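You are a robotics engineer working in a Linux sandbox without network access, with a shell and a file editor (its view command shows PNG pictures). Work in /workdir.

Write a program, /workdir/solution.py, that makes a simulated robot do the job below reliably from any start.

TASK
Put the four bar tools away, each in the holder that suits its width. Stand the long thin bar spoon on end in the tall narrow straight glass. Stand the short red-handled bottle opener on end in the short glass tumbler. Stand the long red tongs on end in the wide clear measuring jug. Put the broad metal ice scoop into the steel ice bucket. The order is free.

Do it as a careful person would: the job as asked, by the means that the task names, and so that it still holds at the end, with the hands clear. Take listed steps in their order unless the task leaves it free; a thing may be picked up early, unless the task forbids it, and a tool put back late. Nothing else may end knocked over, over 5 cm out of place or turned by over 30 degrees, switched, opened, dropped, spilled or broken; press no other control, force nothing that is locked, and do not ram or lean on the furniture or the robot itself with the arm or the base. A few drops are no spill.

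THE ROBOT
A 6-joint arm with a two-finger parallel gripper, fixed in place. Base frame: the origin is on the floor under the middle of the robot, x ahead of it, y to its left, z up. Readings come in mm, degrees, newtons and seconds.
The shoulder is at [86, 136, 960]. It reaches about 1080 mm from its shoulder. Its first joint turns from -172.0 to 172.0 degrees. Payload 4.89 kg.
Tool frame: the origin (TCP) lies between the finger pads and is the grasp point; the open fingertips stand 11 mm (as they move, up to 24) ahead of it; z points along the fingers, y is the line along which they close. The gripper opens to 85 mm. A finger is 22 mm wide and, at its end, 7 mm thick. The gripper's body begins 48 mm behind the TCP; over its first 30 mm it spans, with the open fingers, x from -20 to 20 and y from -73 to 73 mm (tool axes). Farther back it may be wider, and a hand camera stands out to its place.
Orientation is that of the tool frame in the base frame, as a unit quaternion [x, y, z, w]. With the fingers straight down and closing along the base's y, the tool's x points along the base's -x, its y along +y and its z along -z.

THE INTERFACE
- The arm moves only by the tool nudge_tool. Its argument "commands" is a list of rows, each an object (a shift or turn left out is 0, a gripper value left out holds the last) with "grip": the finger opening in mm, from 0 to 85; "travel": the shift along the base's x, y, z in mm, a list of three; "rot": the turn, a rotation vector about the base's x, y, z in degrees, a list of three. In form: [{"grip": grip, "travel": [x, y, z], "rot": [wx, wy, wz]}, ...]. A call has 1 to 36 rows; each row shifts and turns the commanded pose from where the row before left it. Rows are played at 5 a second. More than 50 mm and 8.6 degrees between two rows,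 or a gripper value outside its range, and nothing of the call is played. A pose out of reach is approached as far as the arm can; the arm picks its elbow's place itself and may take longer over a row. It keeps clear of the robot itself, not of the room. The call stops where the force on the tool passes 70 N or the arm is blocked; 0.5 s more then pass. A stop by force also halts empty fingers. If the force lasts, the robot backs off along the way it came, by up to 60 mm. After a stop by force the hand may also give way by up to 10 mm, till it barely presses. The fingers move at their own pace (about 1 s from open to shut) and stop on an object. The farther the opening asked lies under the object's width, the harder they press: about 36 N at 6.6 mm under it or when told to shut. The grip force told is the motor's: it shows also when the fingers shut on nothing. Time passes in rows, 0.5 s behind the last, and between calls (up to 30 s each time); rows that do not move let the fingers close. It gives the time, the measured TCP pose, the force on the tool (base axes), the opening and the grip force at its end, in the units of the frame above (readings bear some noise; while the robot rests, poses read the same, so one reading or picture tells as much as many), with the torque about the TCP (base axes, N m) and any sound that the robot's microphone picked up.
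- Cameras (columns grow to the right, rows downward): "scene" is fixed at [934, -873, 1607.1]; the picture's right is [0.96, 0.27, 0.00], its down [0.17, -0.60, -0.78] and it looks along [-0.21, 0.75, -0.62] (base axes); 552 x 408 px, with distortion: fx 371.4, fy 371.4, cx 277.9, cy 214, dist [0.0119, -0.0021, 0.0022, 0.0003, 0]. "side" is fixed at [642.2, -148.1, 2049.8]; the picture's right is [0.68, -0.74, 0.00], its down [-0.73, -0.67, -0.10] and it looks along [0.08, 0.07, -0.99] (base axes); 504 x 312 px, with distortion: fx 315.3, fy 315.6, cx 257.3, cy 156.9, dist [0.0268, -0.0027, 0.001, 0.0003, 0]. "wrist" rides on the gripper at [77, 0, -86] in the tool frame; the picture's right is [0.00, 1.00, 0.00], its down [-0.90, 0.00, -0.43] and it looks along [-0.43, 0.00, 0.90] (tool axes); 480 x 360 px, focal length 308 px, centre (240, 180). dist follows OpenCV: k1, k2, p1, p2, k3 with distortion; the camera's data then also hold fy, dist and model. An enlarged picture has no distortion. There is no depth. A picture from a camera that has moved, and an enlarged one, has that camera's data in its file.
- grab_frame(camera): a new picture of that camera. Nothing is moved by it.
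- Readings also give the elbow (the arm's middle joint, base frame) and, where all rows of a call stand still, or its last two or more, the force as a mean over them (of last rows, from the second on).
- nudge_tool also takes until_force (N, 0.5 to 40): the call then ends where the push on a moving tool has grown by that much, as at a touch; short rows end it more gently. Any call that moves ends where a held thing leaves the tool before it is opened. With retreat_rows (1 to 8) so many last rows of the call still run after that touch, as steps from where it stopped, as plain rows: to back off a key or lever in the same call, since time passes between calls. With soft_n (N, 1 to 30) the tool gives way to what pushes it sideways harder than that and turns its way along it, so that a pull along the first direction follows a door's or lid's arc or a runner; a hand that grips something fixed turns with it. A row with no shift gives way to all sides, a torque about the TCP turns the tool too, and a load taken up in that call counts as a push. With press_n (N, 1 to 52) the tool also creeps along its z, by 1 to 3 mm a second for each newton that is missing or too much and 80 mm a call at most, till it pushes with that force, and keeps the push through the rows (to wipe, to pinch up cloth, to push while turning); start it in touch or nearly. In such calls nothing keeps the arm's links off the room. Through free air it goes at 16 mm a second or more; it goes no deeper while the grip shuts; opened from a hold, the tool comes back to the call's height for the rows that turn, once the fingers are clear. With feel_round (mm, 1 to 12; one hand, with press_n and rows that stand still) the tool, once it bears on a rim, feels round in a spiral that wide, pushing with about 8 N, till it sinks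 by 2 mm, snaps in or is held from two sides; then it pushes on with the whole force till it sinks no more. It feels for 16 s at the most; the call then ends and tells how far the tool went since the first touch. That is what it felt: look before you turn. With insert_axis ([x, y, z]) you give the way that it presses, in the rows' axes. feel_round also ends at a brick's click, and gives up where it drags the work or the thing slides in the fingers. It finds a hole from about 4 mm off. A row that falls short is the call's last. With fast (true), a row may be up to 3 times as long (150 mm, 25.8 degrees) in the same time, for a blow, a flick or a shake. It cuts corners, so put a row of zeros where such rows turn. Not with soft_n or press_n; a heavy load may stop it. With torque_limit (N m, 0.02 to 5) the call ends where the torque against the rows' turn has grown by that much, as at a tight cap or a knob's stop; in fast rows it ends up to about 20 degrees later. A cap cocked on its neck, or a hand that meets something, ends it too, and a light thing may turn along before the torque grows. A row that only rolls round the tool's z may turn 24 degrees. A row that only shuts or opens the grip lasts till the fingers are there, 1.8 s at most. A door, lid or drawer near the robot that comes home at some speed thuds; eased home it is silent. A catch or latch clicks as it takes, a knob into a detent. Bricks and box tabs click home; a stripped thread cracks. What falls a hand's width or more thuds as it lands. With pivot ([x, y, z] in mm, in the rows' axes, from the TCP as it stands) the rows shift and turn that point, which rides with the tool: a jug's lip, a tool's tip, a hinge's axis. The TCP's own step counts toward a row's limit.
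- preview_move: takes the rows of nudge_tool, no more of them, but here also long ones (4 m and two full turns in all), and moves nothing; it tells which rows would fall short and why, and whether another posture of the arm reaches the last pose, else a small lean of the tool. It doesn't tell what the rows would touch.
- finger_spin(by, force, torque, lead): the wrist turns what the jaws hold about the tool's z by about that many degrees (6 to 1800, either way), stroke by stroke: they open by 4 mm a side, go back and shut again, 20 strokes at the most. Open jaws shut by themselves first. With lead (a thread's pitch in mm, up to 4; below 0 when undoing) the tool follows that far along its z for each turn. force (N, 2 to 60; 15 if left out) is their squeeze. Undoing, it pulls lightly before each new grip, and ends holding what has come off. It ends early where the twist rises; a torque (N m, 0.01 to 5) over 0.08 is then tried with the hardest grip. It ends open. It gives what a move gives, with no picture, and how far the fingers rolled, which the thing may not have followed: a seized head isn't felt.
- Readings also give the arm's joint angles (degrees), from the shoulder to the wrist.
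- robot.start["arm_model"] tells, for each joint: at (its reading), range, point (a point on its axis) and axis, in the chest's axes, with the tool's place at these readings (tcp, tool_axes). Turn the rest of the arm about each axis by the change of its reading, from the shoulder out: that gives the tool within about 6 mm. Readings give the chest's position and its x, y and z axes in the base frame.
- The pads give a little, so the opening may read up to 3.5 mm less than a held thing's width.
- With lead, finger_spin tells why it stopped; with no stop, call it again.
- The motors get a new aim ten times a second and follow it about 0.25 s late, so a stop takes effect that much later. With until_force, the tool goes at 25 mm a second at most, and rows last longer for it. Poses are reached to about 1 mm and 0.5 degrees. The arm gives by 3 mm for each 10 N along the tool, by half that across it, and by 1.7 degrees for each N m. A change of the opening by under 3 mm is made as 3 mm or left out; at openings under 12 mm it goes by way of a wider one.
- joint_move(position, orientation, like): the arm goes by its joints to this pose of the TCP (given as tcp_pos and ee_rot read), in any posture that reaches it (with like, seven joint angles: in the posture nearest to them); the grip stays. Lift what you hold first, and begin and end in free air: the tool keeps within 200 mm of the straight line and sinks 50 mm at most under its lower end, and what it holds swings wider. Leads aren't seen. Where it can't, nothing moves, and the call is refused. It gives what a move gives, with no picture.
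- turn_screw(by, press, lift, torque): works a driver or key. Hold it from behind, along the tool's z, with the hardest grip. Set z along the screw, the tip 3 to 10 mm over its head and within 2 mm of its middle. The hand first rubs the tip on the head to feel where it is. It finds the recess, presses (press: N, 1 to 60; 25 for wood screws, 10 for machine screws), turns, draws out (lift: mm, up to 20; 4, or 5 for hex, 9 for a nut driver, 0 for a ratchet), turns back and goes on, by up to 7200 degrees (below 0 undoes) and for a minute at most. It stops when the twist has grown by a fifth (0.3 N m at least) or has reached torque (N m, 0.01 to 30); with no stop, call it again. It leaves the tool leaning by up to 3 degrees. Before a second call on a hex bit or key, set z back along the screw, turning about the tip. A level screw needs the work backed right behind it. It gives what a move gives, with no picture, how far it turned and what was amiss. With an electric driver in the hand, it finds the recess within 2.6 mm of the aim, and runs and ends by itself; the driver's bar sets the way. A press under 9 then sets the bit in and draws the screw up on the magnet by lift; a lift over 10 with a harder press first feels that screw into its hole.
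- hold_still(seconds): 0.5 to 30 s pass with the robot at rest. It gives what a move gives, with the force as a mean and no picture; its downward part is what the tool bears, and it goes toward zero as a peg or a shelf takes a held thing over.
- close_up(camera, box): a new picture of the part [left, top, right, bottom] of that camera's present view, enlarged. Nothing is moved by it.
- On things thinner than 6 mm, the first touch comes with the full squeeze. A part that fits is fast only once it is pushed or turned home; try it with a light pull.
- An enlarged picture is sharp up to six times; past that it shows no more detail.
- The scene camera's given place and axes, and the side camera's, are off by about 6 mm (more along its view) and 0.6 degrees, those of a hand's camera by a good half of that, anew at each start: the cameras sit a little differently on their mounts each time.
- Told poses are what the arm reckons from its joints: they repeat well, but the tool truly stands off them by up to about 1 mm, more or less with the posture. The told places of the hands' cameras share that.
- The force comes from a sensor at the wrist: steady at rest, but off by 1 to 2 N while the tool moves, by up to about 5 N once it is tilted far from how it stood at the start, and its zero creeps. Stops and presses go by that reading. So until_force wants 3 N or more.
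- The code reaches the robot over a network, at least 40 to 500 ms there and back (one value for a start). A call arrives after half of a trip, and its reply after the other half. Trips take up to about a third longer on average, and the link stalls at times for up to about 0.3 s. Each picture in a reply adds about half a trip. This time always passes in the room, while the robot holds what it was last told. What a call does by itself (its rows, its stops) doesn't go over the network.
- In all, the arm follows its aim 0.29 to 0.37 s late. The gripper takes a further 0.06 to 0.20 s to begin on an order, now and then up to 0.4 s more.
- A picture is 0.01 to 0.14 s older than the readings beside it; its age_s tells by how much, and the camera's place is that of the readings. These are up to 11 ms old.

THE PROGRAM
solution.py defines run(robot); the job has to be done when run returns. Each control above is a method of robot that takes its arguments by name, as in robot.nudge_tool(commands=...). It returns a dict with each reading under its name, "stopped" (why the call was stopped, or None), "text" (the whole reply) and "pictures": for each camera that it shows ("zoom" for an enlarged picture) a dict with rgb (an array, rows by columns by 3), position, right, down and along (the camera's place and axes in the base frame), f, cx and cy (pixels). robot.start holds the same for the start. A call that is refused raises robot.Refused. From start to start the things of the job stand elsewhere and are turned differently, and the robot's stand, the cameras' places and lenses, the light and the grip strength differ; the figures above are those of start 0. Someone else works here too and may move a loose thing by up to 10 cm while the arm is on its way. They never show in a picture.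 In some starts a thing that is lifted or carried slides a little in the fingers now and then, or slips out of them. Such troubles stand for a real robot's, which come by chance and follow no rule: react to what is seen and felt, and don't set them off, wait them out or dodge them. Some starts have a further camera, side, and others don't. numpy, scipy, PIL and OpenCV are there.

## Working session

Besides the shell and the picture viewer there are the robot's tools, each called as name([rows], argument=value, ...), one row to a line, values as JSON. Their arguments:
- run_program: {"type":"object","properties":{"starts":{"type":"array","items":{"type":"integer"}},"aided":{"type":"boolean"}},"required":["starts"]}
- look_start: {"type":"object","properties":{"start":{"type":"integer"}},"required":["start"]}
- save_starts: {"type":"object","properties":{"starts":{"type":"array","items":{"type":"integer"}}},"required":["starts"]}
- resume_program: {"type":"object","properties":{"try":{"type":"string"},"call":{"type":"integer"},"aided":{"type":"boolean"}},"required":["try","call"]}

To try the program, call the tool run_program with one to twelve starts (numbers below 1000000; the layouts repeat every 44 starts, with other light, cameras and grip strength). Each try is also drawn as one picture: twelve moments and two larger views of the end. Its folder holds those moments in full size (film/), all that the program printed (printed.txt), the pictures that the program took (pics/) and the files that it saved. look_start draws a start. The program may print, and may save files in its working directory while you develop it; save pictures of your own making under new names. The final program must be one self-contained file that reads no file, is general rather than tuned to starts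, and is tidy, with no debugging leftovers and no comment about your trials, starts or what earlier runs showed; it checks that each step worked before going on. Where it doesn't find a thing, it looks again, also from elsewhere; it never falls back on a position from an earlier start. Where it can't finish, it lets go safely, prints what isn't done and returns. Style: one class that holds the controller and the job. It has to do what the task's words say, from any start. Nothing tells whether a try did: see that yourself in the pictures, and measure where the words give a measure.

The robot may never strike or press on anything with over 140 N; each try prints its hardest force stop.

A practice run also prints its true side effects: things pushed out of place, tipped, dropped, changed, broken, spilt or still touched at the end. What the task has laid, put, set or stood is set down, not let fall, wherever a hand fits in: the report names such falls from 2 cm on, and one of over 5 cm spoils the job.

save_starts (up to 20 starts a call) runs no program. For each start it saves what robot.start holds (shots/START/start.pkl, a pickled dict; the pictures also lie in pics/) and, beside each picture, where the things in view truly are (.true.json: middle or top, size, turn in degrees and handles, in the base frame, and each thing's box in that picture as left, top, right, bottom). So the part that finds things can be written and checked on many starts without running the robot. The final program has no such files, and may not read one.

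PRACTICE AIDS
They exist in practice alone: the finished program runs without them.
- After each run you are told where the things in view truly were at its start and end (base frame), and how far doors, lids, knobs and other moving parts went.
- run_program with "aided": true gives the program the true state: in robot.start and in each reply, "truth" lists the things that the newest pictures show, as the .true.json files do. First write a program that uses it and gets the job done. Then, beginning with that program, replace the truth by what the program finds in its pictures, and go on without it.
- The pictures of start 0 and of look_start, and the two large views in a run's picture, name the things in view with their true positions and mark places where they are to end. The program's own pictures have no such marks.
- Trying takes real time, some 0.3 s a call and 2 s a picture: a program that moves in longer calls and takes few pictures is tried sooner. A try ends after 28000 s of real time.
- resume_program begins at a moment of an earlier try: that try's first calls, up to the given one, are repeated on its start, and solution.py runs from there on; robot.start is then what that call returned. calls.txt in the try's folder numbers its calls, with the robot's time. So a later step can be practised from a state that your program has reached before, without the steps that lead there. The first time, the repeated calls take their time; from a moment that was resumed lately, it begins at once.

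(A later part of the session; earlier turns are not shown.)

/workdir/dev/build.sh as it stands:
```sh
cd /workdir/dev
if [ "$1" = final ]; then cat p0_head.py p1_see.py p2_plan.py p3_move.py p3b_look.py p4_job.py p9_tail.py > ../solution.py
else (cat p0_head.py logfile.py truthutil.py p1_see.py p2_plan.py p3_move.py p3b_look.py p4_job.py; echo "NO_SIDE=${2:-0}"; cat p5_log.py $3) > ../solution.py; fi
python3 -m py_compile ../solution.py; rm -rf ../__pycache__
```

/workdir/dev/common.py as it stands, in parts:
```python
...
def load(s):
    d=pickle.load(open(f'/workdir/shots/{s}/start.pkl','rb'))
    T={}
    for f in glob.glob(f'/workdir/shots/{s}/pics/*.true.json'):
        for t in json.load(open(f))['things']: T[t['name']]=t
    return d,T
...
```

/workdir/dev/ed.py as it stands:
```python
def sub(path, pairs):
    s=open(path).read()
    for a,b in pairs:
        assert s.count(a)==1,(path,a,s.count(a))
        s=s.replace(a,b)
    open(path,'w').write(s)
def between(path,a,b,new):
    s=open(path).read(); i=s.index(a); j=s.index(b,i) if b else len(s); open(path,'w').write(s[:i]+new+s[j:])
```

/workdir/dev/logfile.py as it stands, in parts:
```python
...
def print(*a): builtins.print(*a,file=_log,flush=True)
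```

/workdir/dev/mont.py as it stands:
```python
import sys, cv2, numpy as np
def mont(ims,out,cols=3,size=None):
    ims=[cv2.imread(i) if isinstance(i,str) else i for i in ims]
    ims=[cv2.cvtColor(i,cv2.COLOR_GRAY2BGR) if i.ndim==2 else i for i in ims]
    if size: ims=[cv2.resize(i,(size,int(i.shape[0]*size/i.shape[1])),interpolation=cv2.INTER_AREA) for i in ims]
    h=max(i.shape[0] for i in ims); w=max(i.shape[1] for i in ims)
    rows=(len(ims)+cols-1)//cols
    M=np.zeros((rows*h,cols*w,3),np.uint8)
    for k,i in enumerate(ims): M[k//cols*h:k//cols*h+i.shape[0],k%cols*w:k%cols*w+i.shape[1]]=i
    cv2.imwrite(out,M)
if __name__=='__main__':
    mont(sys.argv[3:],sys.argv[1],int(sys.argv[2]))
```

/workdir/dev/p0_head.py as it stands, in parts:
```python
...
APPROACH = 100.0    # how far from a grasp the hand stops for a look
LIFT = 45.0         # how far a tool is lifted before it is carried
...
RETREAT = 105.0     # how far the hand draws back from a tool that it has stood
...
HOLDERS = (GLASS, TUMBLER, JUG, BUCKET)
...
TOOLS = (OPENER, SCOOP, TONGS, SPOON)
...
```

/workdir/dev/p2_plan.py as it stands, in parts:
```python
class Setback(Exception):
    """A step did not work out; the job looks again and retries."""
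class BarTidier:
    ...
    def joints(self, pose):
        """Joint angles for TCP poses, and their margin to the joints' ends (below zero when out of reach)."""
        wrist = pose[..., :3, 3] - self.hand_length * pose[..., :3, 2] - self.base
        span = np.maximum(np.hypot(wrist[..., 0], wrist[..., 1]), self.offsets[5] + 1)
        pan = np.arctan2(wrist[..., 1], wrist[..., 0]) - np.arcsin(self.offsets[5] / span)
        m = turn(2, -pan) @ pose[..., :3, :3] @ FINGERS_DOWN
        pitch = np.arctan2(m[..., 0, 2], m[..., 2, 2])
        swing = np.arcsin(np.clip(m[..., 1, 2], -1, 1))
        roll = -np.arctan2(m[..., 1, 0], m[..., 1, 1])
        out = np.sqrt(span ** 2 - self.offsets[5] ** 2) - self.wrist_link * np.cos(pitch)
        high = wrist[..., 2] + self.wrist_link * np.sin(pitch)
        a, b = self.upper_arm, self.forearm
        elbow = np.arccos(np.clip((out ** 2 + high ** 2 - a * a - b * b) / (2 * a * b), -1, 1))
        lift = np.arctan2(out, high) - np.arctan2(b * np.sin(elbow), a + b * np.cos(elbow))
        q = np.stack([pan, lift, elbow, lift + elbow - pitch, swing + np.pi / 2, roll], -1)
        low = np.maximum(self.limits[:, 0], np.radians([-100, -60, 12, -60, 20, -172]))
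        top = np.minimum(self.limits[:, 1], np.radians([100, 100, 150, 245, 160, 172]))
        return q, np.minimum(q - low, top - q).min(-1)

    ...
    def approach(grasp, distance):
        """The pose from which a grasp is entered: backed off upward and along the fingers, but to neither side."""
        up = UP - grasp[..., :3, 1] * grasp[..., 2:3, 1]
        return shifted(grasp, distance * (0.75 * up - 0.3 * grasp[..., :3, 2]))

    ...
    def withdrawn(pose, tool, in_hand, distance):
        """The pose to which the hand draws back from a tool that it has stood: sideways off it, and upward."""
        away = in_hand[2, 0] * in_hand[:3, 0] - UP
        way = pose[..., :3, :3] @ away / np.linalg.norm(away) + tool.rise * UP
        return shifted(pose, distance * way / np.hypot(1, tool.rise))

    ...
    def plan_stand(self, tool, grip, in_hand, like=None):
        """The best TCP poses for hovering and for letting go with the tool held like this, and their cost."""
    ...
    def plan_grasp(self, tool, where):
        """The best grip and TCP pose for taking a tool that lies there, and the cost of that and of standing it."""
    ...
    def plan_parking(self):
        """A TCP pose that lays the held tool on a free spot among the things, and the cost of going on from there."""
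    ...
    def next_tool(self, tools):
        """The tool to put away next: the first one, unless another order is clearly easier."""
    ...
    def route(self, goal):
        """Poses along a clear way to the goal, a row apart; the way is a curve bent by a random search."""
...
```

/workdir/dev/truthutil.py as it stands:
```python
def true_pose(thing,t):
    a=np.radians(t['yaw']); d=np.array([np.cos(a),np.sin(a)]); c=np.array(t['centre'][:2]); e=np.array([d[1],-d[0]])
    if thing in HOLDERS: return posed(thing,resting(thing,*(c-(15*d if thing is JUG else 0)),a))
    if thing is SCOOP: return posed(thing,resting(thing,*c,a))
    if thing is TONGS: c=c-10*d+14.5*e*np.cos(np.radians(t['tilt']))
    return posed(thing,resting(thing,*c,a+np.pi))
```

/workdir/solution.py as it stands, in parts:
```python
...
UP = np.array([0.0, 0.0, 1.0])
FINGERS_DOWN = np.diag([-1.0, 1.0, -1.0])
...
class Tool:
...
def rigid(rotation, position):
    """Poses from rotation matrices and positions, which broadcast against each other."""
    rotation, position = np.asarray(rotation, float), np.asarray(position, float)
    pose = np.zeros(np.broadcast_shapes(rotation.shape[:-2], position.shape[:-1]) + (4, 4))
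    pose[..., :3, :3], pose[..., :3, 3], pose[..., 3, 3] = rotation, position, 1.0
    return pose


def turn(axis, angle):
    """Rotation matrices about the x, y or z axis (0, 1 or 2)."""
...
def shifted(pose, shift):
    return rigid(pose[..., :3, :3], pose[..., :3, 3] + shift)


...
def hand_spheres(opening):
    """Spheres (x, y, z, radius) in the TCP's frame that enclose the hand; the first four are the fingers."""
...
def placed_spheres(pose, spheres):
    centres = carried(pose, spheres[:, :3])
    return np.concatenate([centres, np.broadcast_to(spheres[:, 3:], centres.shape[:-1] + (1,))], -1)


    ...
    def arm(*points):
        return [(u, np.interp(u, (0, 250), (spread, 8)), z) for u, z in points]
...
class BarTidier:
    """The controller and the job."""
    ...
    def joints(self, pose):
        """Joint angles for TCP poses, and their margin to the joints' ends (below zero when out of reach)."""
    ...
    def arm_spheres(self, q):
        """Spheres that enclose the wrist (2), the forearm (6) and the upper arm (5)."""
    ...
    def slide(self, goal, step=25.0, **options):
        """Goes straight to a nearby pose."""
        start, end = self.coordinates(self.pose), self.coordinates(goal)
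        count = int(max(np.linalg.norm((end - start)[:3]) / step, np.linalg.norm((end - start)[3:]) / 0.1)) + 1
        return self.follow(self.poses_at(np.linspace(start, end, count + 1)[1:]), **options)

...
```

resume_program(try="033_start214", call=189)

```text
start 214: the program ran to its end; ended at 343 s after 0 calls; force stops 0; side effects: none; picture: runs/034_start214/film.png
truly, at the start (base frame, mm): bar spoon middle [498.0, -393.0, 854.0], turned 71.0 degrees; tall glass middle [743.0, -181.0, 925.0], turned 166.0 degrees; bottle opener middle [535.0, -104.0, 862.0], turned -155.0 degrees; tumbler middle [748.0, -296.0, 896.0], turned -105.0 degrees; tongs middle [586.0, 38.0, 865.0], turned -23.0 degrees; measuring jug middle [858.0, 139.0, 922.0], turned -174.0 degrees; ice scoop middle [553.0, 402.0, 871.0], turned -106.0 degrees; ice bucket middle [919.0, 351.0, 945.0], turned -80.0 degrees
truly, at the end (base frame, mm): bar spoon middle [765.0, -193.0, 1000.0], turned 148.0 degrees; tall glass middle [743.0, -181.0, 925.0], turned 166.0 degrees; bottle opener middle [750.0, -288.0, 923.0], turned -108.0 degrees; tumbler middle [748.0, -296.0, 896.0], turned -105.0 degrees; tongs middle [858.0, 150.0, 997.0], turned -39.0 degrees; measuring jug middle [859.0, 139.0, 922.0], turned -174.0 degrees; ice scoop middle [888.0, 343.0, 950.0], turned -169.0 degrees; ice bucket middle [918.0, 351.0, 945.0], turned -80.0 degrees; ice bucket handle middle [855.0, 341.0, 1017.0], turned to 93.0 degrees (shut 93.0, open -93.0); sugar syrup pump middle [1119.0, -150.0, 1040.0], slid to -0.0 (shut 0.0, open 18.0); gantry curacao push bar middle [1124.0, 80.0, 1019.0], slid to -0.0 (shut 0.0, open 12.0)
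truly, parts that move: ice bucket handle turns from 93 (shut) to -93 (open) degrees: 93 at the start, 93 to 93 on the way, 93 at the end; bar power switch turns from 0 (shut) to 90 (open) degrees: 90 at the start, 90 to 90 on the way, 90 at the end; lime cordial pump slides from 0 (shut) to 18 (open) mm: -0 at the start, -0 to -0 on the way, -0 at the end; sugar syrup pump slides from 0 (shut) to 18 (open) mm: -0 at the start, -0 to -0 on the way, -0 at the end; gantry gin push bar slides from 0 (shut) to 12 (open) mm: -0 at the start, -0 to -0 on the way, -0 at the end; gantry whisky push bar slides from 0 (shut) to 12 (open) mm: -0 at the start, -0 to -0 on the way, -0 at the end; gantry curacao push bar slides from 0 (shut) to 12 (open) mm: -0 at the start, -0 to -0 on the way, -0 at the end
t: 342.8
tcp_pos: [713.8, -25.3, 1116.4]
ee_rot: [0.779, -0.404, 0.321, 0.357]
contact_force: [1.5, -1.0, 0.4]
wrist_torque: [0.07, 0.24, -0.12]
grip_width: 85.3
gripper_force: 0.0
joint angles: [3.6, 20.7, 0.0, 90.2, 127.4, 145.7, -130.4]
elbow: [209.1, 16.1, 1357.9]
out of reach, approached as far as the arm can: row 14 (row 14: the arm would meet the robot's body; short by 8.0 mm and 1.0 degrees)
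joints allow a turn about the tool's z of: [300.0, -40.0]
chest position: [-0.0, 0.1, 960.0]
chest axes: [[1.0, -0.0001, 0.0], [0.0001, 1.0, 0.0], [0.0, 0.0, 1.0]]
{'stopped': None, 't': 342.8, 'tcp_pos': [713.8, -25.3, 1116.4], 'ee_rot': [0.779, -0.404, 0.321, 0.357], 'contact_force': [1.5, -1.0, 0.4], 'wrist_torque': [0.07, 0.24, -0.12], 'grip_width': 85.3, 'gripper_force': 0.0, 'joint angles': [3.6, 20.7, 0.0, 90.2, 127.4, 145.7, -130.4], 'elbow': [209.1, 16.1, 1357.9], 'out of reach, approached as far as the arm can': "row 14 (row 14: the arm would meet the robot's body; short by 8.0 mm and 1.0 degrees)", "joints allow a turn about the tool's z of": [300.0, -40.0], 'chest position': [-0.0, 0.1, 960.0], 'chest axes': [[1.0, -0.0001, 0.0], [0.0001, 1.0, 0.0], [0.0, 0.0, 1.0]]}
[   3.6   20.7   90.1  127.4  145.8 -130.4] 0.2484439832644587
```

```bash
cd /workdir; cat dev/final_v4.py > solution.py; cat >> solution.py <<'EOF'


def run(robot):
    import pickle
    b = BarTidier(robot)
    b.slide(shifted(b.pose, 120 * UP))
    def fk(q):
        pan, lift, elbow, w1, swing, roll = q
        pitch = lift + elbow - w1
        out = b.upper_arm * np.sin(lift) + b.forearm * np.sin(lift + elbow) + b.wrist_link * np.cos(pitch)
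        high = b.upper_arm * np.cos(lift) + b.forearm * np.cos(lift + elbow) - b.wrist_link * np.sin(pitch)
        m = turn(1, pitch) @ turn(0, -(swing - np.pi / 2)) @ turn(2, -roll)
        R = turn(2, pan) @ m @ FINGERS_DOWN
        w = b.base + turn(2, pan) @ np.array([out, b.offsets[5], high])
        return rigid(R, w + b.hand_length * R[:, 2])
    q0 = b.joints(b.pose)[0]
    print("fk check", np.abs(fk(q0) - b.pose).max())
    res = []
    for w1 in (60, 95, 127, 165, 200):
        for roll in (-165, -130, -95, -60, -25, 10, 45, 80, 115, 150):
            qs = np.degrees(q0).copy()
            a = qs.copy(); a[4] = 100
            c = a.copy(); c[3] = w1; c[5] = roll
            way = list(np.linspace(qs, a, 3)[1:]) + list(np.linspace(a, c, 9)[1:])
            for s in np.arange(116, 161, 2):
                d = c.copy(); d[4] = s; way.append(d)
            poses = np.array([b.pose] + [fk(np.radians(q)) for q in way])
            turns = Rotation.from_matrix(poses[1:, :3, :3] @ np.swapaxes(poses[:-1, :3, :3], 1, 2))
            rows = [{"travel": s.tolist(), "rot": r.tolist()} for s, r in zip(np.diff(poses[:, :3, 3], axis=0), turns.as_rotvec(degrees=True))]
            try:
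                t = robot.preview_move(commands=rows)["text"]
            except robot.Refused as e:
                t = "REFUSED " + str(e)
            res.append((w1, roll, np.array(way), poses, t))
    pickle.dump(res, open("prev.pkl", "wb"))
    for r in res[20:23]:
        print(r[0], r[1], r[4][:400])
EOF
```

```text
(no output)
```

resume_program(try="033_start214", call=189)

```text
start 214: the program ran to its end; ended at 348 s after 51 calls; force stops 0; side effects: none; picture: runs/035_start214/film.png
truly, at the start (base frame, mm): bar spoon middle [498.0, -393.0, 854.0], turned 71.0 degrees; tall glass middle [743.0, -181.0, 925.0], turned 166.0 degrees; bottle opener middle [535.0, -104.0, 862.0], turned -155.0 degrees; tumbler middle [748.0, -296.0, 896.0], turned -105.0 degrees; tongs middle [586.0, 38.0, 865.0], turned -23.0 degrees; measuring jug middle [858.0, 139.0, 922.0], turned -174.0 degrees; ice scoop middle [553.0, 402.0, 871.0], turned -106.0 degrees; ice bucket middle [919.0, 351.0, 945.0], turned -80.0 degrees
truly, at the end (base frame, mm): bar spoon middle [765.0, -193.0, 1000.0], turned 148.0 degrees; tall glass middle [743.0, -181.0, 925.0], turned 166.0 degrees; bottle opener middle [750.0, -288.0, 923.0], turned -108.0 degrees; tumbler middle [748.0, -296.0, 896.0], turned -105.0 degrees; tongs middle [858.0, 150.0, 997.0], turned -39.0 degrees; measuring jug middle [859.0, 139.0, 922.0], turned -174.0 degrees; ice scoop middle [888.0, 343.0, 950.0], turned -169.0 degrees; ice bucket middle [918.0, 351.0, 945.0], turned -80.0 degrees; ice bucket handle middle [855.0, 341.0, 1017.0], turned to 93.0 degrees (shut 93.0, open -93.0)
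truly, parts that move: ice bucket handle turns from 93 (shut) to -93 (open) degrees: 93 at the start, 93 to 93 on the way, 93 at the end; sugar syrup pump slides from 0 (shut) to 18 (open) mm: -0 at the start, -0 to -0 on the way, -0 at the end; gantry curacao push bar slides from 0 (shut) to 12 (open) mm: -0 at the start, -0 to -0 on the way, -0 at the end
fk check 1.7763568394002505e-14
127 -165 every row is in reach
127 -130 would fall short: row 27, 28, 29, 30, 31, 32, 33 (row 27: the arm would meet the robot's body; short by 9.0 mm and 2.0 degrees; no clear posture reaches the last pose from here; it does with the tool turned by [2.0, -4.0, 14.0] degrees about the base axes)
127 -95 would fall short: row 28, 29, 30, 31, 32, 33 (row 28: the arm would meet the robot's body; short by 4.0 mm and 1.0 degrees; no clear posture reaches the last pose from here; it does with the tool turned by [-13.0, -1.0, -7.0] degrees about the base axes)
```

```bash
cd /workdir; cp dev/final_v4.py solution.py; cat > /tmp/an.py <<'EOF'
import pickle, re, sys, numpy as np
sys.path.insert(0,'/workdir/dev')
from final_v4 import *
import glob
st=pickle.load(open(sorted(glob.glob('/workdir/shots/*/start.pkl'))[0],'rb'))
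class R: start=st
b=BarTidier(R)
res=pickle.load(open('/workdir/runs/035_start214/prev.pkl','rb'))
hs=hand_spheres(85)
for w1,roll,way,poses,t in res:
    m=re.search(r'row (\d+): ([^;]*)',t)
    k=int(m.group(1))-1 if m else len(way)-1
    q=np.radians(way[k])
    # rebuild the pose with this start's geometry
    pan, lift, elbow, w, swing, rl = q
    pitch = lift + elbow - w
    out = b.upper_arm * np.sin(lift) + b.forearm * np.sin(lift + elbow) + b.wrist_link * np.cos(pitch)
    high = b.upper_arm * np.cos(lift) + b.forearm * np.cos(lift + elbow) - b.wrist_link * np.sin(pitch)
    Rm = turn(2, pan) @ turn(1, pitch) @ turn(0, -(swing - np.pi / 2)) @ turn(2, -rl) @ FINGERS_DOWN
    P=rigid(Rm, b.base + turn(2, pan) @ np.array([out, b.offsets[5], high]) + b.hand_length * Rm[:, 2])
    hand=placed_spheres(P,hs); arm=b.arm_spheres(q)
    g=np.linalg.norm(hand[:,None,:3]-arm[None,:,:3],axis=-1)-hand[:,None,3]-arm[None,:,3]
    print(w1,roll,'SHORT' if m else 'ok   ',way[k][3:].round(), 'cam',g[16,:4].round(),'back',g[18,:4].round(),'now',g[:,3:].min().round(), m.group(2)[:30] if m else '')
EOF
python3 /tmp/an.py; rm -rf dev/__pycache__
```

```text
60 -165 ok    [  60.  160. -165.] cam [139. 116.  84. 164.] back [ 60.  21. -17.  44.] now 44.0 
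60 -130 SHORT [  60.  152. -130.] cam [127.  96.  58. 140.] back [68. 44. 20. 67.] now 51.0 the arm would meet the robot's
60 -95 SHORT [ 60. 156. -95.] cam [106.  65.  17. 104.] back [82. 59. 36. 88.] now 39.0 the arm would meet the robot's
60 -60 ok    [ 60. 160. -60.] cam [ 79.  30. -28.  60.] back [ 95.  72.  45. 107.] now 50.0 
60 -25 ok    [ 60. 160. -25.] cam [ 59.   4. -61.  16.] back [104.  80.  51. 121.] now 16.0 
60 10 ok    [ 60. 160.  10.] cam [ 54.  10. -32.   8.] back [106.  78.  46. 122.] now 8.0 
60 45 SHORT [ 60. 152.  45.] cam [69. 49. 31. 55.] back [100.  70.  35. 111.] now 55.0 the arm would meet the robot's
60 80 SHORT [ 60. 154.  80.] cam [ 94.  82.  66. 101.] back [88. 51. 11. 90.] now 40.0 the arm would meet the robot's
60 115 ok    [ 60. 160. 115.] cam [119. 104.  82. 135.] back [ 74.  31. -15.  68.] now 47.0 
60 150 ok    [ 60. 160. 150.] cam [136. 119.  94. 160.] back [ 63.  18. -29.  47.] now 47.0 
95 -165 ok    [  95.  160. -165.] cam [139. 116.  84. 176.] back [ 60.  21. -17.  67.] now 67.0 
95 -130 SHORT [  95.  148. -130.] cam [127.  97.  59. 150.] back [ 68.  47.  27. 102.] now 75.0 the arm would meet the robot's
95 -95 SHORT [ 95. 152. -95.] cam [106.  64.  16. 106.] back [ 82.  63.  42. 121.] now 70.0 the arm would meet the robot's
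95 -60 ok    [ 95. 160. -60.] cam [ 79.  30. -28.  58.] back [ 95.  72.  45. 131.] now 58.0 
95 -25 ok    [ 95. 160. -25.] cam [ 59.   4. -61.  26.] back [104.  80.  51. 141.] now 26.0 
95 10 ok    [ 95. 160.  10.] cam [ 54.  10. -32.  37.] back [106.  78.  46. 138.] now 37.0 
95 45 SHORT [ 95. 148.  45.] cam [69. 53. 39. 99.] back [100.  71.  38. 129.] now 77.0 the arm would meet the robot's
95 80 SHORT [ 95. 150.  80.] cam [ 94.  86.  73. 141.] back [ 88.  52.  13. 104.] now 71.0 the arm would meet the robot's
95 115 ok    [ 95. 160. 115.] cam [119. 104.  82. 164.] back [ 74.  31. -15.  77.] now 76.0 
95 150 ok    [ 95. 160. 150.] cam [136. 119.  94. 182.] back [ 63.  18. -29.  61.] now 61.0 
127 -165 ok    [ 127.  160. -165.] cam [139. 116.  84. 170.] back [ 60.  21. -17.  76.] now 76.0 
127 -130 SHORT [ 127.  148. -130.] cam [127.  97.  59. 144.] back [ 68.  47.  27. 116.] now 84.0 the arm would meet the robot's
127 -95 SHORT [127. 150. -95.] cam [106.  64.  16.  97.] back [ 82.  64.  45. 136.] now 88.0 the arm would meet the robot's
127 -60 ok    [127. 160. -60.] cam [ 79.  30. -28.  46.] back [ 95.  72.  45. 138.] now 46.0 
127 -25 ok    [127. 160. -25.] cam [ 59.   4. -61.  28.] back [104.  80.  51. 143.] now 28.0 
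127 10 ok    [127. 160.  10.] cam [ 54.  10. -32.  54.] back [106.  78.  46. 135.] now 54.0 
127 45 SHORT [127. 148.  45.] cam [ 69.  53.  39. 121.] back [100.  71.  38. 129.] now 85.0 the arm would meet the robot's
127 80 SHORT [127. 150.  80.] cam [ 94.  86.  73. 160.] back [ 88.  52.  13. 103.] now 85.0 the arm would meet the robot's
127 115 ok    [127. 160. 115.] cam [119. 104.  82. 174.] back [ 74.  31. -15.  72.] now 72.0 
127 150 ok    [127. 160. 150.] cam [136. 119.  94. 185.] back [ 63.  18. -29.  62.] now 62.0 
165 -165 ok    [ 165.  160. -165.] cam [139. 116.  84. 142.] back [ 60.  21. -17.  70.] now 63.0 
165 -130 SHORT [ 165.  148. -130.] cam [127.  97.  59. 117.] back [ 68.  47.  27. 115.] now 70.0 the arm would meet the robot's
165 -95 SHORT [165. 150. -95.] cam [106.  64.  16.  70.] back [ 82.  64.  45. 131.] now 69.0 the arm would meet the robot's
165 -60 ok    [165. 160. -60.] cam [ 79.  30. -28.  20.] back [ 95.  72.  45. 125.] now 20.0 
165 -25 ok    [165. 160. -25.] cam [ 59.   4. -61.  21.] back [104.  80.  51. 124.] now 21.0 
165 10 ok    [165. 160.  10.] cam [ 54.  10. -32.  60.] back [106.  78.  46. 113.] now 60.0 
165 45 SHORT [165. 148.  45.] cam [ 69.  53.  39. 129.] back [100.  71.  38. 109.] now 70.0 the arm would meet the robot's
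165 80 SHORT [165. 150.  80.] cam [ 94.  86.  73. 161.] back [88. 52. 13. 83.] now 69.0 the arm would meet the robot's
165 115 ok    [165. 160. 115.] cam [119. 104.  82. 165.] back [ 74.  31. -15.  51.] now 51.0 
165 150 ok    [165. 160. 150.] cam [136. 119.  94. 167.] back [ 63.  18. -29.  49.] now 49.0 
200 -165 ok    [ 200.  160. -165.] cam [139. 116.  84. 100.] back [ 60.  21. -17.  49.] now 31.0 
200 -130 SHORT [ 200.  152. -130.] cam [127.  96.  58.  71.] back [68. 44. 20. 88.] now 39.0 the arm would meet the robot's
200 -95 SHORT [200. 154. -95.] cam [106.  65.  16.  25.] back [ 82.  61.  39. 100.] now 25.0 the arm would meet the robot's
200 -60 ok    [200. 160. -60.] cam [ 79.  30. -28. -12.] back [95. 72. 45. 95.] now -12.0 
200 -25 ok    [200. 160. -25.] cam [ 59.   4. -61.   8.] back [104.  80.  51.  90.] now 8.0 
200 10 ok    [200. 160.  10.] cam [ 54.  10. -32.  52.] back [106.  78.  46.  75.] now 31.0 
200 45 SHORT [200. 152.  45.] cam [ 69.  49.  31. 110.] back [100.  70.  35.  67.] now 39.0 the arm would meet the robot's
200 80 SHORT [200. 152.  80.] cam [ 94.  84.  69. 139.] back [88. 52. 12. 46.] now 39.0 the arm would meet the robot's
200 115 ok    [200. 160. 115.] cam [119. 104.  82. 137.] back [ 74.  31. -15.  18.] now 18.0 
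200 150 ok    [200. 160. 150.] cam [136. 119.  94. 132.] back [ 63.  18. -29.  23.] now 23.0 
```

```bash
cd /workdir/dev; cat t_plan.py; cat common.py; cat t_margin.py; ls ../shots | wc -l; nproc
```

```text
import sys,time
from common import load
exec(open('p0_head.py').read()+open('p2_plan.py').read()+open('truthutil.py').read())
class R: pass
def setpose(b,P): b.reading=dict(b.reading,tcp_pos=P[:3,3],ee_rot=Rotation.from_matrix(P[:3,:3]).as_quat())
import pickle; A=pickle.load(open('room.pkl','rb'))
for s in range(int(sys.argv[1]),44,2):
    d,T=load(s); r=R(); r.start=d; b=BarTidier(r)
    b.where={t:true_pose(t,T[t.name]) for t in TOOLS+HOLDERS}
    out=[];t0=time.time(); todo=list(TOOLS); to=0; tr=0; n=0
    while todo and n<8:
        n+=1
        t1=time.time(); t=b.next_tool(todo); to+=time.time()-t1
        try:
            gr,g,c=b.plan_grasp(t,b.where[t]); b.opening=gr.opening; b.grip=gr
            if g is None: raise Setback(t.name)
            ih=np.linalg.inv(g)@b.where[t]
            G=np.linalg.inv(ih); r1=b.clearance(g,gr.opening,None,t)
            t1=time.time()
            n1=len(b.route(b.approach(g,APPROACH))); setpose(b,shifted(g,LIFT*UP)); b.held=t;b.in_hand=ih; b.taken_from=b.where.pop(t)
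            hv,h,c=b.plan_stand(t,gr,ih)
            if c>45:
                p,c2=b.plan_parking()
                if c2+10<c:
                    b.route(shifted(p,LIFT*UP)); b.held=None; b.where[t]=p@ih; setpose(b,b.approach(p,APPROACH)); out.append(f'RELAY {t.name[-5:]} {c:.0f}>{c2:.0f}'); continue
            if hv is None or not np.isfinite(c): raise Setback('stand '+t.name)
            w=b.route(hv); tr+=time.time()-t1
            hs=placed_spheres(np.concatenate([w,[h]]),hand_spheres(gr.opening)); xm=(hs[...,0]+hs[...,3]).max()+A[s%44][0,2]
            out.append(f"{t.name[-3:]}{'*'*t.grips.index(gr)} a{np.degrees(np.arcsin(-G[0,2])):.0f}{'U' if G[0,0]<0 else 'L'} r{r1:.0f}/{b.clearance(h,gr.opening,(t,ih),t):.0f} c{c:.0f}"+(f" X{xm:.0f}" if xm>1020 else ''))
            b.held=None; setpose(b,b.withdrawn(h,t,ih,RETREAT)); todo.remove(t)
        except Setback as e: out.append('FAIL '+str(e)); b.held=None; todo.remove(t)
    print(s,'|'.join(out),f'{to:.0f}s')
import pickle, json, glob, numpy as np, cv2
def load(s):
    d=pickle.load(open(f'/workdir/shots/{s}/start.pkl','rb'))
    T={}
    for f in glob.glob(f'/workdir/shots/{s}/pics/*.true.json'):
        for t in json.load(open(f))['things']: T[t['name']]=t
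    return d,T
from scipy.spatial.transform import Rotation as Rot
import sys; sys.path.insert(0,'/workdir/dev')
from mont import mont
def proj(c,P):
    v=np.asarray(P,float)-np.asarray(c['position']); z=v@np.asarray(c['along'])
    x=(v@np.asarray(c['right']))/z; y=(v@np.asarray(c['down']))/z
    if 'dist' in c:
        k1,k2,p1,p2,k3=c['dist']; r2=x*x+y*y; g=1+k1*r2+k2*r2*r2
        x,y=x*g+2*p1*x*y+p2*(r2+2*x*x), y*g+p1*(r2+2*y*y)+2*p2*x*y
    return np.stack([c['cx']+c['f']*x, c['cy']+c.get('fy',c['f'])*y],-1)
def plane(c,o,a,b,ra,rb,s,grid=None):
    A,B=np.meshgrid(np.arange(ra[0],ra[1],1/s),np.arange(rb[0],rb[1],1/s))
    uv=proj(c,np.asarray(o)+A[...,None]*np.asarray(a)+B[...,None]*np.asarray(b)).astype(np.float32)
    im=cv2.remap(np.ascontiguousarray(c['rgb'][...,::-1]),uv[...,0]-.5,uv[...,1]-.5,cv2.INTER_CUBIC)
    if grid:
        ov=im.copy()
        for x in range(int(np.ceil(ra[0]/grid))*grid,ra[1],grid):
            u=int((x-ra[0])*s); cv2.line(ov,(u,0),(u,im.shape[0]),(0,255,255) if x else (0,0,255),1)
        for x in range(int(np.ceil(rb[0]/grid))*grid,rb[1],grid):
            u=int((x-rb[0])*s); cv2.line(ov,(0,u),(im.shape[1],u),(0,255,255) if x else (0,0,255),1)
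        im=cv2.addWeighted(im,.75,ov,.25,0)
        for x in range(int(np.ceil(ra[0]/grid))*grid,ra[1],grid): cv2.putText(im,str(x),(int((x-ra[0])*s)-8,10),0,.33,(0,255,0),1)
        for x in range(int(np.ceil(rb[0]/grid))*grid,rb[1],grid): cv2.putText(im,str(x),(0,int((x-rb[0])*s)+3),0,.33,(0,255,0),1)
    return im
def events(d):
    out=[]
    with open(f'/workdir/runs/{d}/data.pkl','rb') as f:
        while True:
            try: e=pickle.load(f)
            except EOFError: break
            out.append(e)
    return out
def dec(s): return dict(s,rgb=cv2.imdecode(s['rgb'],1))
def tile(ims,cols,path='/workdir/view/a.png',w=None):
    if w: ims=[cv2.resize(i,(w,int(i.shape[0]*w/i.shape[1])),interpolation=cv2.INTER_AREA) for i in ims]
    H=max(i.shape[0] for i in ims); W=max(i.shape[1] for i in ims)
    ims=[cv2.copyMakeBorder(np.ascontiguousarray(i),0,H-i.shape[0],0,W-i.shape[1],0) for i in ims]
    ims+=[0*ims[0]]*(-len(ims)%cols)
    cv2.imwrite(path,np.vstack([np.hstack(ims[k:k+cols]) for k in range(0,len(ims),cols)])[...,::-1])
from lab import *
exec(open('/workdir/dev/p1_see.py').read())
def holder_spheres(h,where,tool=None):
    top=h.floor+tool.length if tool else h.height
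    z=np.linspace(h.girth*.7,top-h.girth*.4,8)
    r=h.girth+(h.overhang*np.clip((z-h.height)/max(top-h.height,1),0,1) if tool else 0)
    return placed_spheres(where,np.c_[0*z,0*z,z,r+0*z])
out=[]
runs=[d for d in RUNS if d[:3]>='012' or d in('009_start6','007_start6')]
for d in runs[int(sys.argv[1])::2]:
    for k,e in enumerate([e for e in evs(d) if e['tag']=='survey']):
        if not all(h.name in e['where'] for h in HOLDERS): continue
        W=views(e,('wrist',))[:14]; F=views(e,('scene',))[:1]; S=views(e,('side',))[:1]
        T=e['truth']; lying={t:true_pose(t,T[t.name]) for t in TOOLS if T[t.name]['centre'][2]<890}
        back=max(e['where'][h.name][0,3] for h in HOLDERS)
        hs=np.concatenate([holder_spheres(t.holder,e['where'][t.holder.name],None if t in lying else t) for t in TOOLS if t not in lying or t is SCOOP])
        for t in [NAME[n.replace('_',' ')] for n in sys.argv[2:]]:
            others=[placed_spheres(e['where'][o.name],tool_spheres(o,True)) for o in (TONGS,SCOOP,OPENER,SPOON)[:(TONGS,SCOOP,OPENER,SPOON).index(t)] if o.name in e['where']]
            def prep(V,mask):
                s=others+([hs] if mask else [])
                return [v.without(np.concatenate(s)) for v in V] if s else V
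            row=[]
            for V,hi in ((prep(W,0),1130),(prep(W,1),back+20),(prep(W+F,1),back+20)):
                c=likely_lies(t,V,AREA[0],(hi,AREA[1][1]))
                if t in lying:
                    near=np.linalg.norm(c[:,:2]-middle(t,lying[t])[:2],axis=1)<90
                    tr=settle(t,V,c[near])[1] if near.any() else -1; c=c[~near]
                else: tr=np.nan
                P,fa=settle(t,V,c)
                row+=[tr,fa]
            print(d,k,t.name[-5:],' '.join('%.2f'%x for x in row),np.round(middle(t,P)[:2]),'tilt',T[t.name]['tilt'],flush=True)
60
2
```

```bash
cd /workdir/dev; cat > t_swing.py <<'EOF'
import sys,time
from common import load
src=open('p0_head.py').read()+open('p2_plan.py').read()+open('truthutil.py').read()
cap=sys.argv[1]
assert '245, 160, 172' in src
exec(src.replace('245, 160, 172',f'245, {cap}, 172'))
class R: pass
def setpose(b,P): b.reading=dict(b.reading,tcp_pos=P[:3,3],ee_rot=Rotation.from_matrix(P[:3,:3]).as_quat())
def sw(b,P): return np.degrees(b.joints(np.asarray(P))[0][...,4]).max()
for s in range(44):
    d,T=load(s); r=R(); r.start=d; b=BarTidier(r)
    b.where={t:true_pose(t,T[t.name]) for t in TOOLS+HOLDERS}
    out=[]; todo=list(TOOLS); n=0
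    while todo and n<8:
        n+=1
        t=b.next_tool(todo)
        try:
            gr,g,c=b.plan_grasp(t,b.where[t]); b.opening=gr.opening; b.grip=gr
            if g is None: raise Setback(t.name)
            ih=np.linalg.inv(g)@b.where[t]
            w0=b.route(b.approach(g,APPROACH)); setpose(b,shifted(g,LIFT*UP)); b.held=t;b.in_hand=ih; b.taken_from=b.where.pop(t)
            hv,h,c=b.plan_stand(t,gr,ih)
            if c>45:
                p,c2=b.plan_parking()
                if c2+10<c:
                    b.route(shifted(p,LIFT*UP)); b.held=None; b.where[t]=p@ih; setpose(b,b.approach(p,APPROACH)); out.append(f'RELAY {t.name[-5:]} {c:.0f}>{c2:.0f}'); continue
            if hv is None or not np.isfinite(c): raise Setback('stand '+t.name)
            w=b.route(hv)
            out.append(f"{t.name[-3:]}{'*'*t.grips.index(gr)} c{c:.0f} s{max(sw(b,w0),sw(b,w),sw(b,h)):.0f}")
            b.held=None; setpose(b,b.withdrawn(h,t,ih,RETREAT)); todo.remove(t)
        except Setback as e: out.append('FAIL '+str(e)); b.held=None; todo.remove(t)
    print(s,'|'.join(out),flush=True)
EOF
export OMP_NUM_THREADS=1 OPENBLAS_NUM_THREADS=1; (python3 t_swing.py 160 > /tmp/s160.txt 2>&1 &  python3 t_swing.py 144 > /tmp/s144.txt 2>&1; wait); paste -d'\n' /tmp/s160.txt /tmp/s144.txt | uniq -u; grep -c . /tmp/s160.txt /tmp/s144.txt; grep -c FAIL /tmp/s160.txt /tmp/s144.txt; rm -rf __pycache__
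```

```text
0 ner c23 s90|oop c25 s129|ngs c18 s111|oon c28 s113
0 ner c23 s90|oop c25 s130|ngs c18 s109|oon c28 s113
1 ner c23 s118|oop c25 s105|ngs c16 s105|oon c18 s115
1 ner c23 s118|oop c25 s107|ngs c16 s106|oon c18 s118
2 ner c73 s102|oop c21 s96|ngs c18 s114|oon c20 s119
2 ner c73 s102|oop c21 s96|ngs c18 s115|oon c20 s119
3 RELAY pener 78>44|ner c31 s119|oop c25 s98|ngs c16 s118|oon c18 s123
3 RELAY pener 78>44|ner c31 s88|oop c25 s101|ngs c16 s118|oon c18 s122
4 ner c20 s133|oop c49 s130|ngs c16 s126|oon c23 s114
4 ner c19 s131|oop c49 s131|ngs c16 s126|oon c23 s128
5 ner c23 s94|oop c40 s132|ngs c21 s145|oon c24 s140
5 ner c23 s94|oop c40 s132|ngs c21 s101|oon c24 s104
6 ner c34 s90|oop c40 s92|ngs c18 s128|oon c21 s133
6 ner c34 s91|oop c40 s87|ngs c18 s127|oon c21 s132
7 oop c25 s104|ngs c22 s134|oon c54 s140|ner c23 s103
7 oop c25 s101|ngs c23 s97|oon c54 s90|ner c23 s103
8 ner c59 s127|oop c20 s137|ngs c19 s97|oon c20 s108
8 ner c59 s127|oop c25 s133|ngs c19 s97|oon c20 s108
9 ner c23 s124|ngs c16 s125|oop c25 s131|oon c39 s108
9 ner c23 s124|ngs c16 s125|oop c25 s131|oon c39 s104
10 ner c23 s119|ngs c32 s123|RELAY scoop inf>40|oop c25 s114|oon c18 s128
10 ner c23 s119|ngs c32 s123|RELAY scoop inf>40|oop c25 s123|oon c18 s124
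11 RELAY pener 81>53|ner c38 s84|oop c25 s86|ngs c16 s89|oon c21 s133
11 RELAY pener 81>53|ner c38 s88|oop c25 s87|ngs c16 s85|oon c21 s129
12 ner c23 s101|oop c25 s108|ngs c17 s118|oon c31 s123
12 ner c23 s101|oop c25 s117|ngs c17 s118|oon c31 s123
13 ner c37 s90|oop c25 s108|ngs c17 s120|oon c18 s131
13 ner c37 s90|oop c25 s115|ngs c17 s120|oon c18 s124
14 ner c23 s119|oop c33 s83|ngs c23 s82|oon c20 s98
14 ner c23 s119|oop c33 s85|ngs c23 s82|oon c20 s91
15 ner c45 s90|oop c33 s118|ngs c19 s146|oon c22 s150
15 ner c45 s90|oop c33 s120|ngs c20 s121|oon c22 s90
17 ner c23 s120|oop c42 s108|ngs c18 s104|oon c24 s134
17 ner c23 s120|oop c42 s105|ngs c18 s104|oon c26 s90
18 RELAY pener 157>33|ner c21 s139|oop c41 s136|ngs c20 s106|oon c20 s90
18 RELAY pener 157>35|ner c23 s117|oop c41 s117|ngs c20 s107|oon c20 s90
19 ner c21 s132|oop c43 s131|ngs c18 s106|oon c28 s90
19 ner c23 s120|oop c43 s131|ngs c18 s107|oon c28 s90
20 ner c21 s139|oop c25 s136|oon c32 s116|ngs c23 s140
20 ner c19 s123|oop c25 s119|oon c32 s114|ngs c24 s127
21 ner c23 s90|RELAY scoop inf>38|oop c25 s116|ngs c16 s122|oon c32 s127
21 ner c23 s90|RELAY scoop inf>38|oop c25 s78|ngs c16 s122|oon c32 s127
22 oop c25 s112|ngs c17 s109|ner c24 s133|oon c33 s134
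22 oop c25 s114|ngs c17 s108|ner c24 s101|oon c33 s98
23 ner c23 s92|oop c23 s131|ngs c20 s115|RELAY spoon inf>48|oon c36 s90
23 ner c23 s92|oop c28 s126|ngs c20 s120|RELAY spoon inf>48|oon c36 s90
24 oop c21 s119|ngs c15 s120|ner c23 s122|oon c21 s123
24 oop c21 s119|ngs c15 s120|ner c23 s122|oon c21 s124
25 ner c22 s131|oop c58 s127|ngs c25 s147|oon c29 s152
25 oop c58 s92|ngs c23 s131|ner c23 s131|oon c29 s90
26 ner c33 s90|oop c25 s112|ngs c17 s114|oon c25 s127
26 ner c33 s96|oop c25 s112|ngs c17 s114|oon c25 s119
27 ner c31 s89|oop c20 s64|ngs c18 s117|oon c22 s120
27 ner c31 s89|oop c20 s64|ngs c18 s115|oon c22 s120
28 oop c40 s95|ngs c18 s107|oon c40 s101|ner c22 s132
28 oop c40 s96|ngs c18 s107|oon c40 s103|ner c23 s106
29 ner c24 s96|oop c27 s71|ngs c18 s107|oon c21 s98
29 ner c24 s96|oop c27 s67|ngs c18 s101|oon c21 s101
30 ner c20 s128|oop c40 s124|ngs c18 s104|oon c21 s96
30 ner c20 s128|oop c40 s123|ngs c18 s104|oon c21 s105
31 ner c29 s90|oop c35 s104|ngs c17 s110|oon c39 s90
31 ner c29 s90|oop c35 s109|ngs c17 s110|oon c39 s90
32 RELAY pener inf>84|ner c69 s129|RELAY scoop inf>40|oop c25 s116|ngs c17 s141|oon c22 s147
32 RELAY pener inf>84|ner c69 s87|RELAY scoop inf>40|oop c25 s102|ngs c18 s119|oon c22 s124
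33 oop c25 s111|ner c23 s106|ngs c22 s153|oon c33 s149
33 oop c25 s105|ner c23 s105|ngs c23 s85|oon c33 s90
34 ner c21 s134|oop c32 s130|ngs c18 s130|oon c37 s131
34 ner c20 s127|oop c32 s122|ngs c18 s125|oon c37 s131
35 ner c24 s103|oop c25 s108|ngs c22 s107|oon c34 s90
35 ner c24 s103|oop c25 s108|ngs c22 s109|oon c34 s90
36 ner c25 s99|oop c25 s102|ngs c20 s102|oon c20 s122
36 ner c25 s94|oop c25 s104|ngs c20 s103|oon c20 s119
37 ner c41 s97|oop c26 s118|ngs c18 s140|oon c22 s142
37 ner c41 s97|oop c26 s118|ngs c18 s110|oon c22 s90
38 ner c23 s108|oop c40 s105|ngs c21 s103|oon c21 s120
38 ner c23 s108|oop c40 s112|ngs c21 s106|oon c21 s123
39 ner c23 s130|oop c25 s137|ngs c17 s101|oon c20 s105
39 ner c23 s105|oop c25 s127|ngs c17 s101|oon c20 s105
40 ner c23 s131|RELAY scoop inf>49|oop c34 s132|ngs c17 s130|oon c35 s137
40 ner c23 s136|RELAY scoop inf>49|oop c34 s108|ngs c18 s110|oon c35 s90
41 ner c37 s120|oop c25 s119|ngs c17 s113|oon c19 s121
41 ner c37 s120|oop c25 s108|ngs c17 s113|oon c19 s117
42 ner c23 s128|RELAY scoop inf>55|oop c40 s112|ngs c22 s145|oon c19 s144
42 ner c23 s89|RELAY scoop inf>55|oop c40 s103|ngs c17 s102|oon c22 s113
43 oop c25 s129|ngs c25 s100|oon c37 s93|ner c25 s119
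43 oop c25 s129|ngs c25 s100|oon c37 s94|ner c25 s117
/tmp/s160.txt:44
/tmp/s144.txt:44
/tmp/s160.txt:0
/tmp/s144.txt:0
```

```bash
cd /workdir/dev && PYTHONPATH=. python3 - <<'EOF'
from ed import sub
sub('p2_plan.py', [("245, 160, 172", "245, 144, 172"),
 ('''"""Joint angles for TCP poses, and their margin to the joints' ends (below zero when out of reach)."""''',
  '''"""Joint angles for TCP poses, and their margin to the range that keeps the arm clear of itself."""''')])
EOF
sh build.sh final; diff final_v4.py ../solution.py; cp ../solution.py final_v5.py; rm -rf __pycache__; awk 'length>120' ../solution.py | wc -l
```

```text
686c686
<         """Joint angles for TCP poses, and their margin to the joints' ends (below zero when out of reach)."""
---
>         """Joint angles for TCP poses, and their margin to the range that keeps the arm clear of itself."""
701c701
<         top = np.minimum(self.limits[:, 1], np.radians([100, 100, 150, 245, 160, 172]))
---
>         top = np.minimum(self.limits[:, 1], np.radians([100, 100, 150, 245, 144, 172]))
0
```

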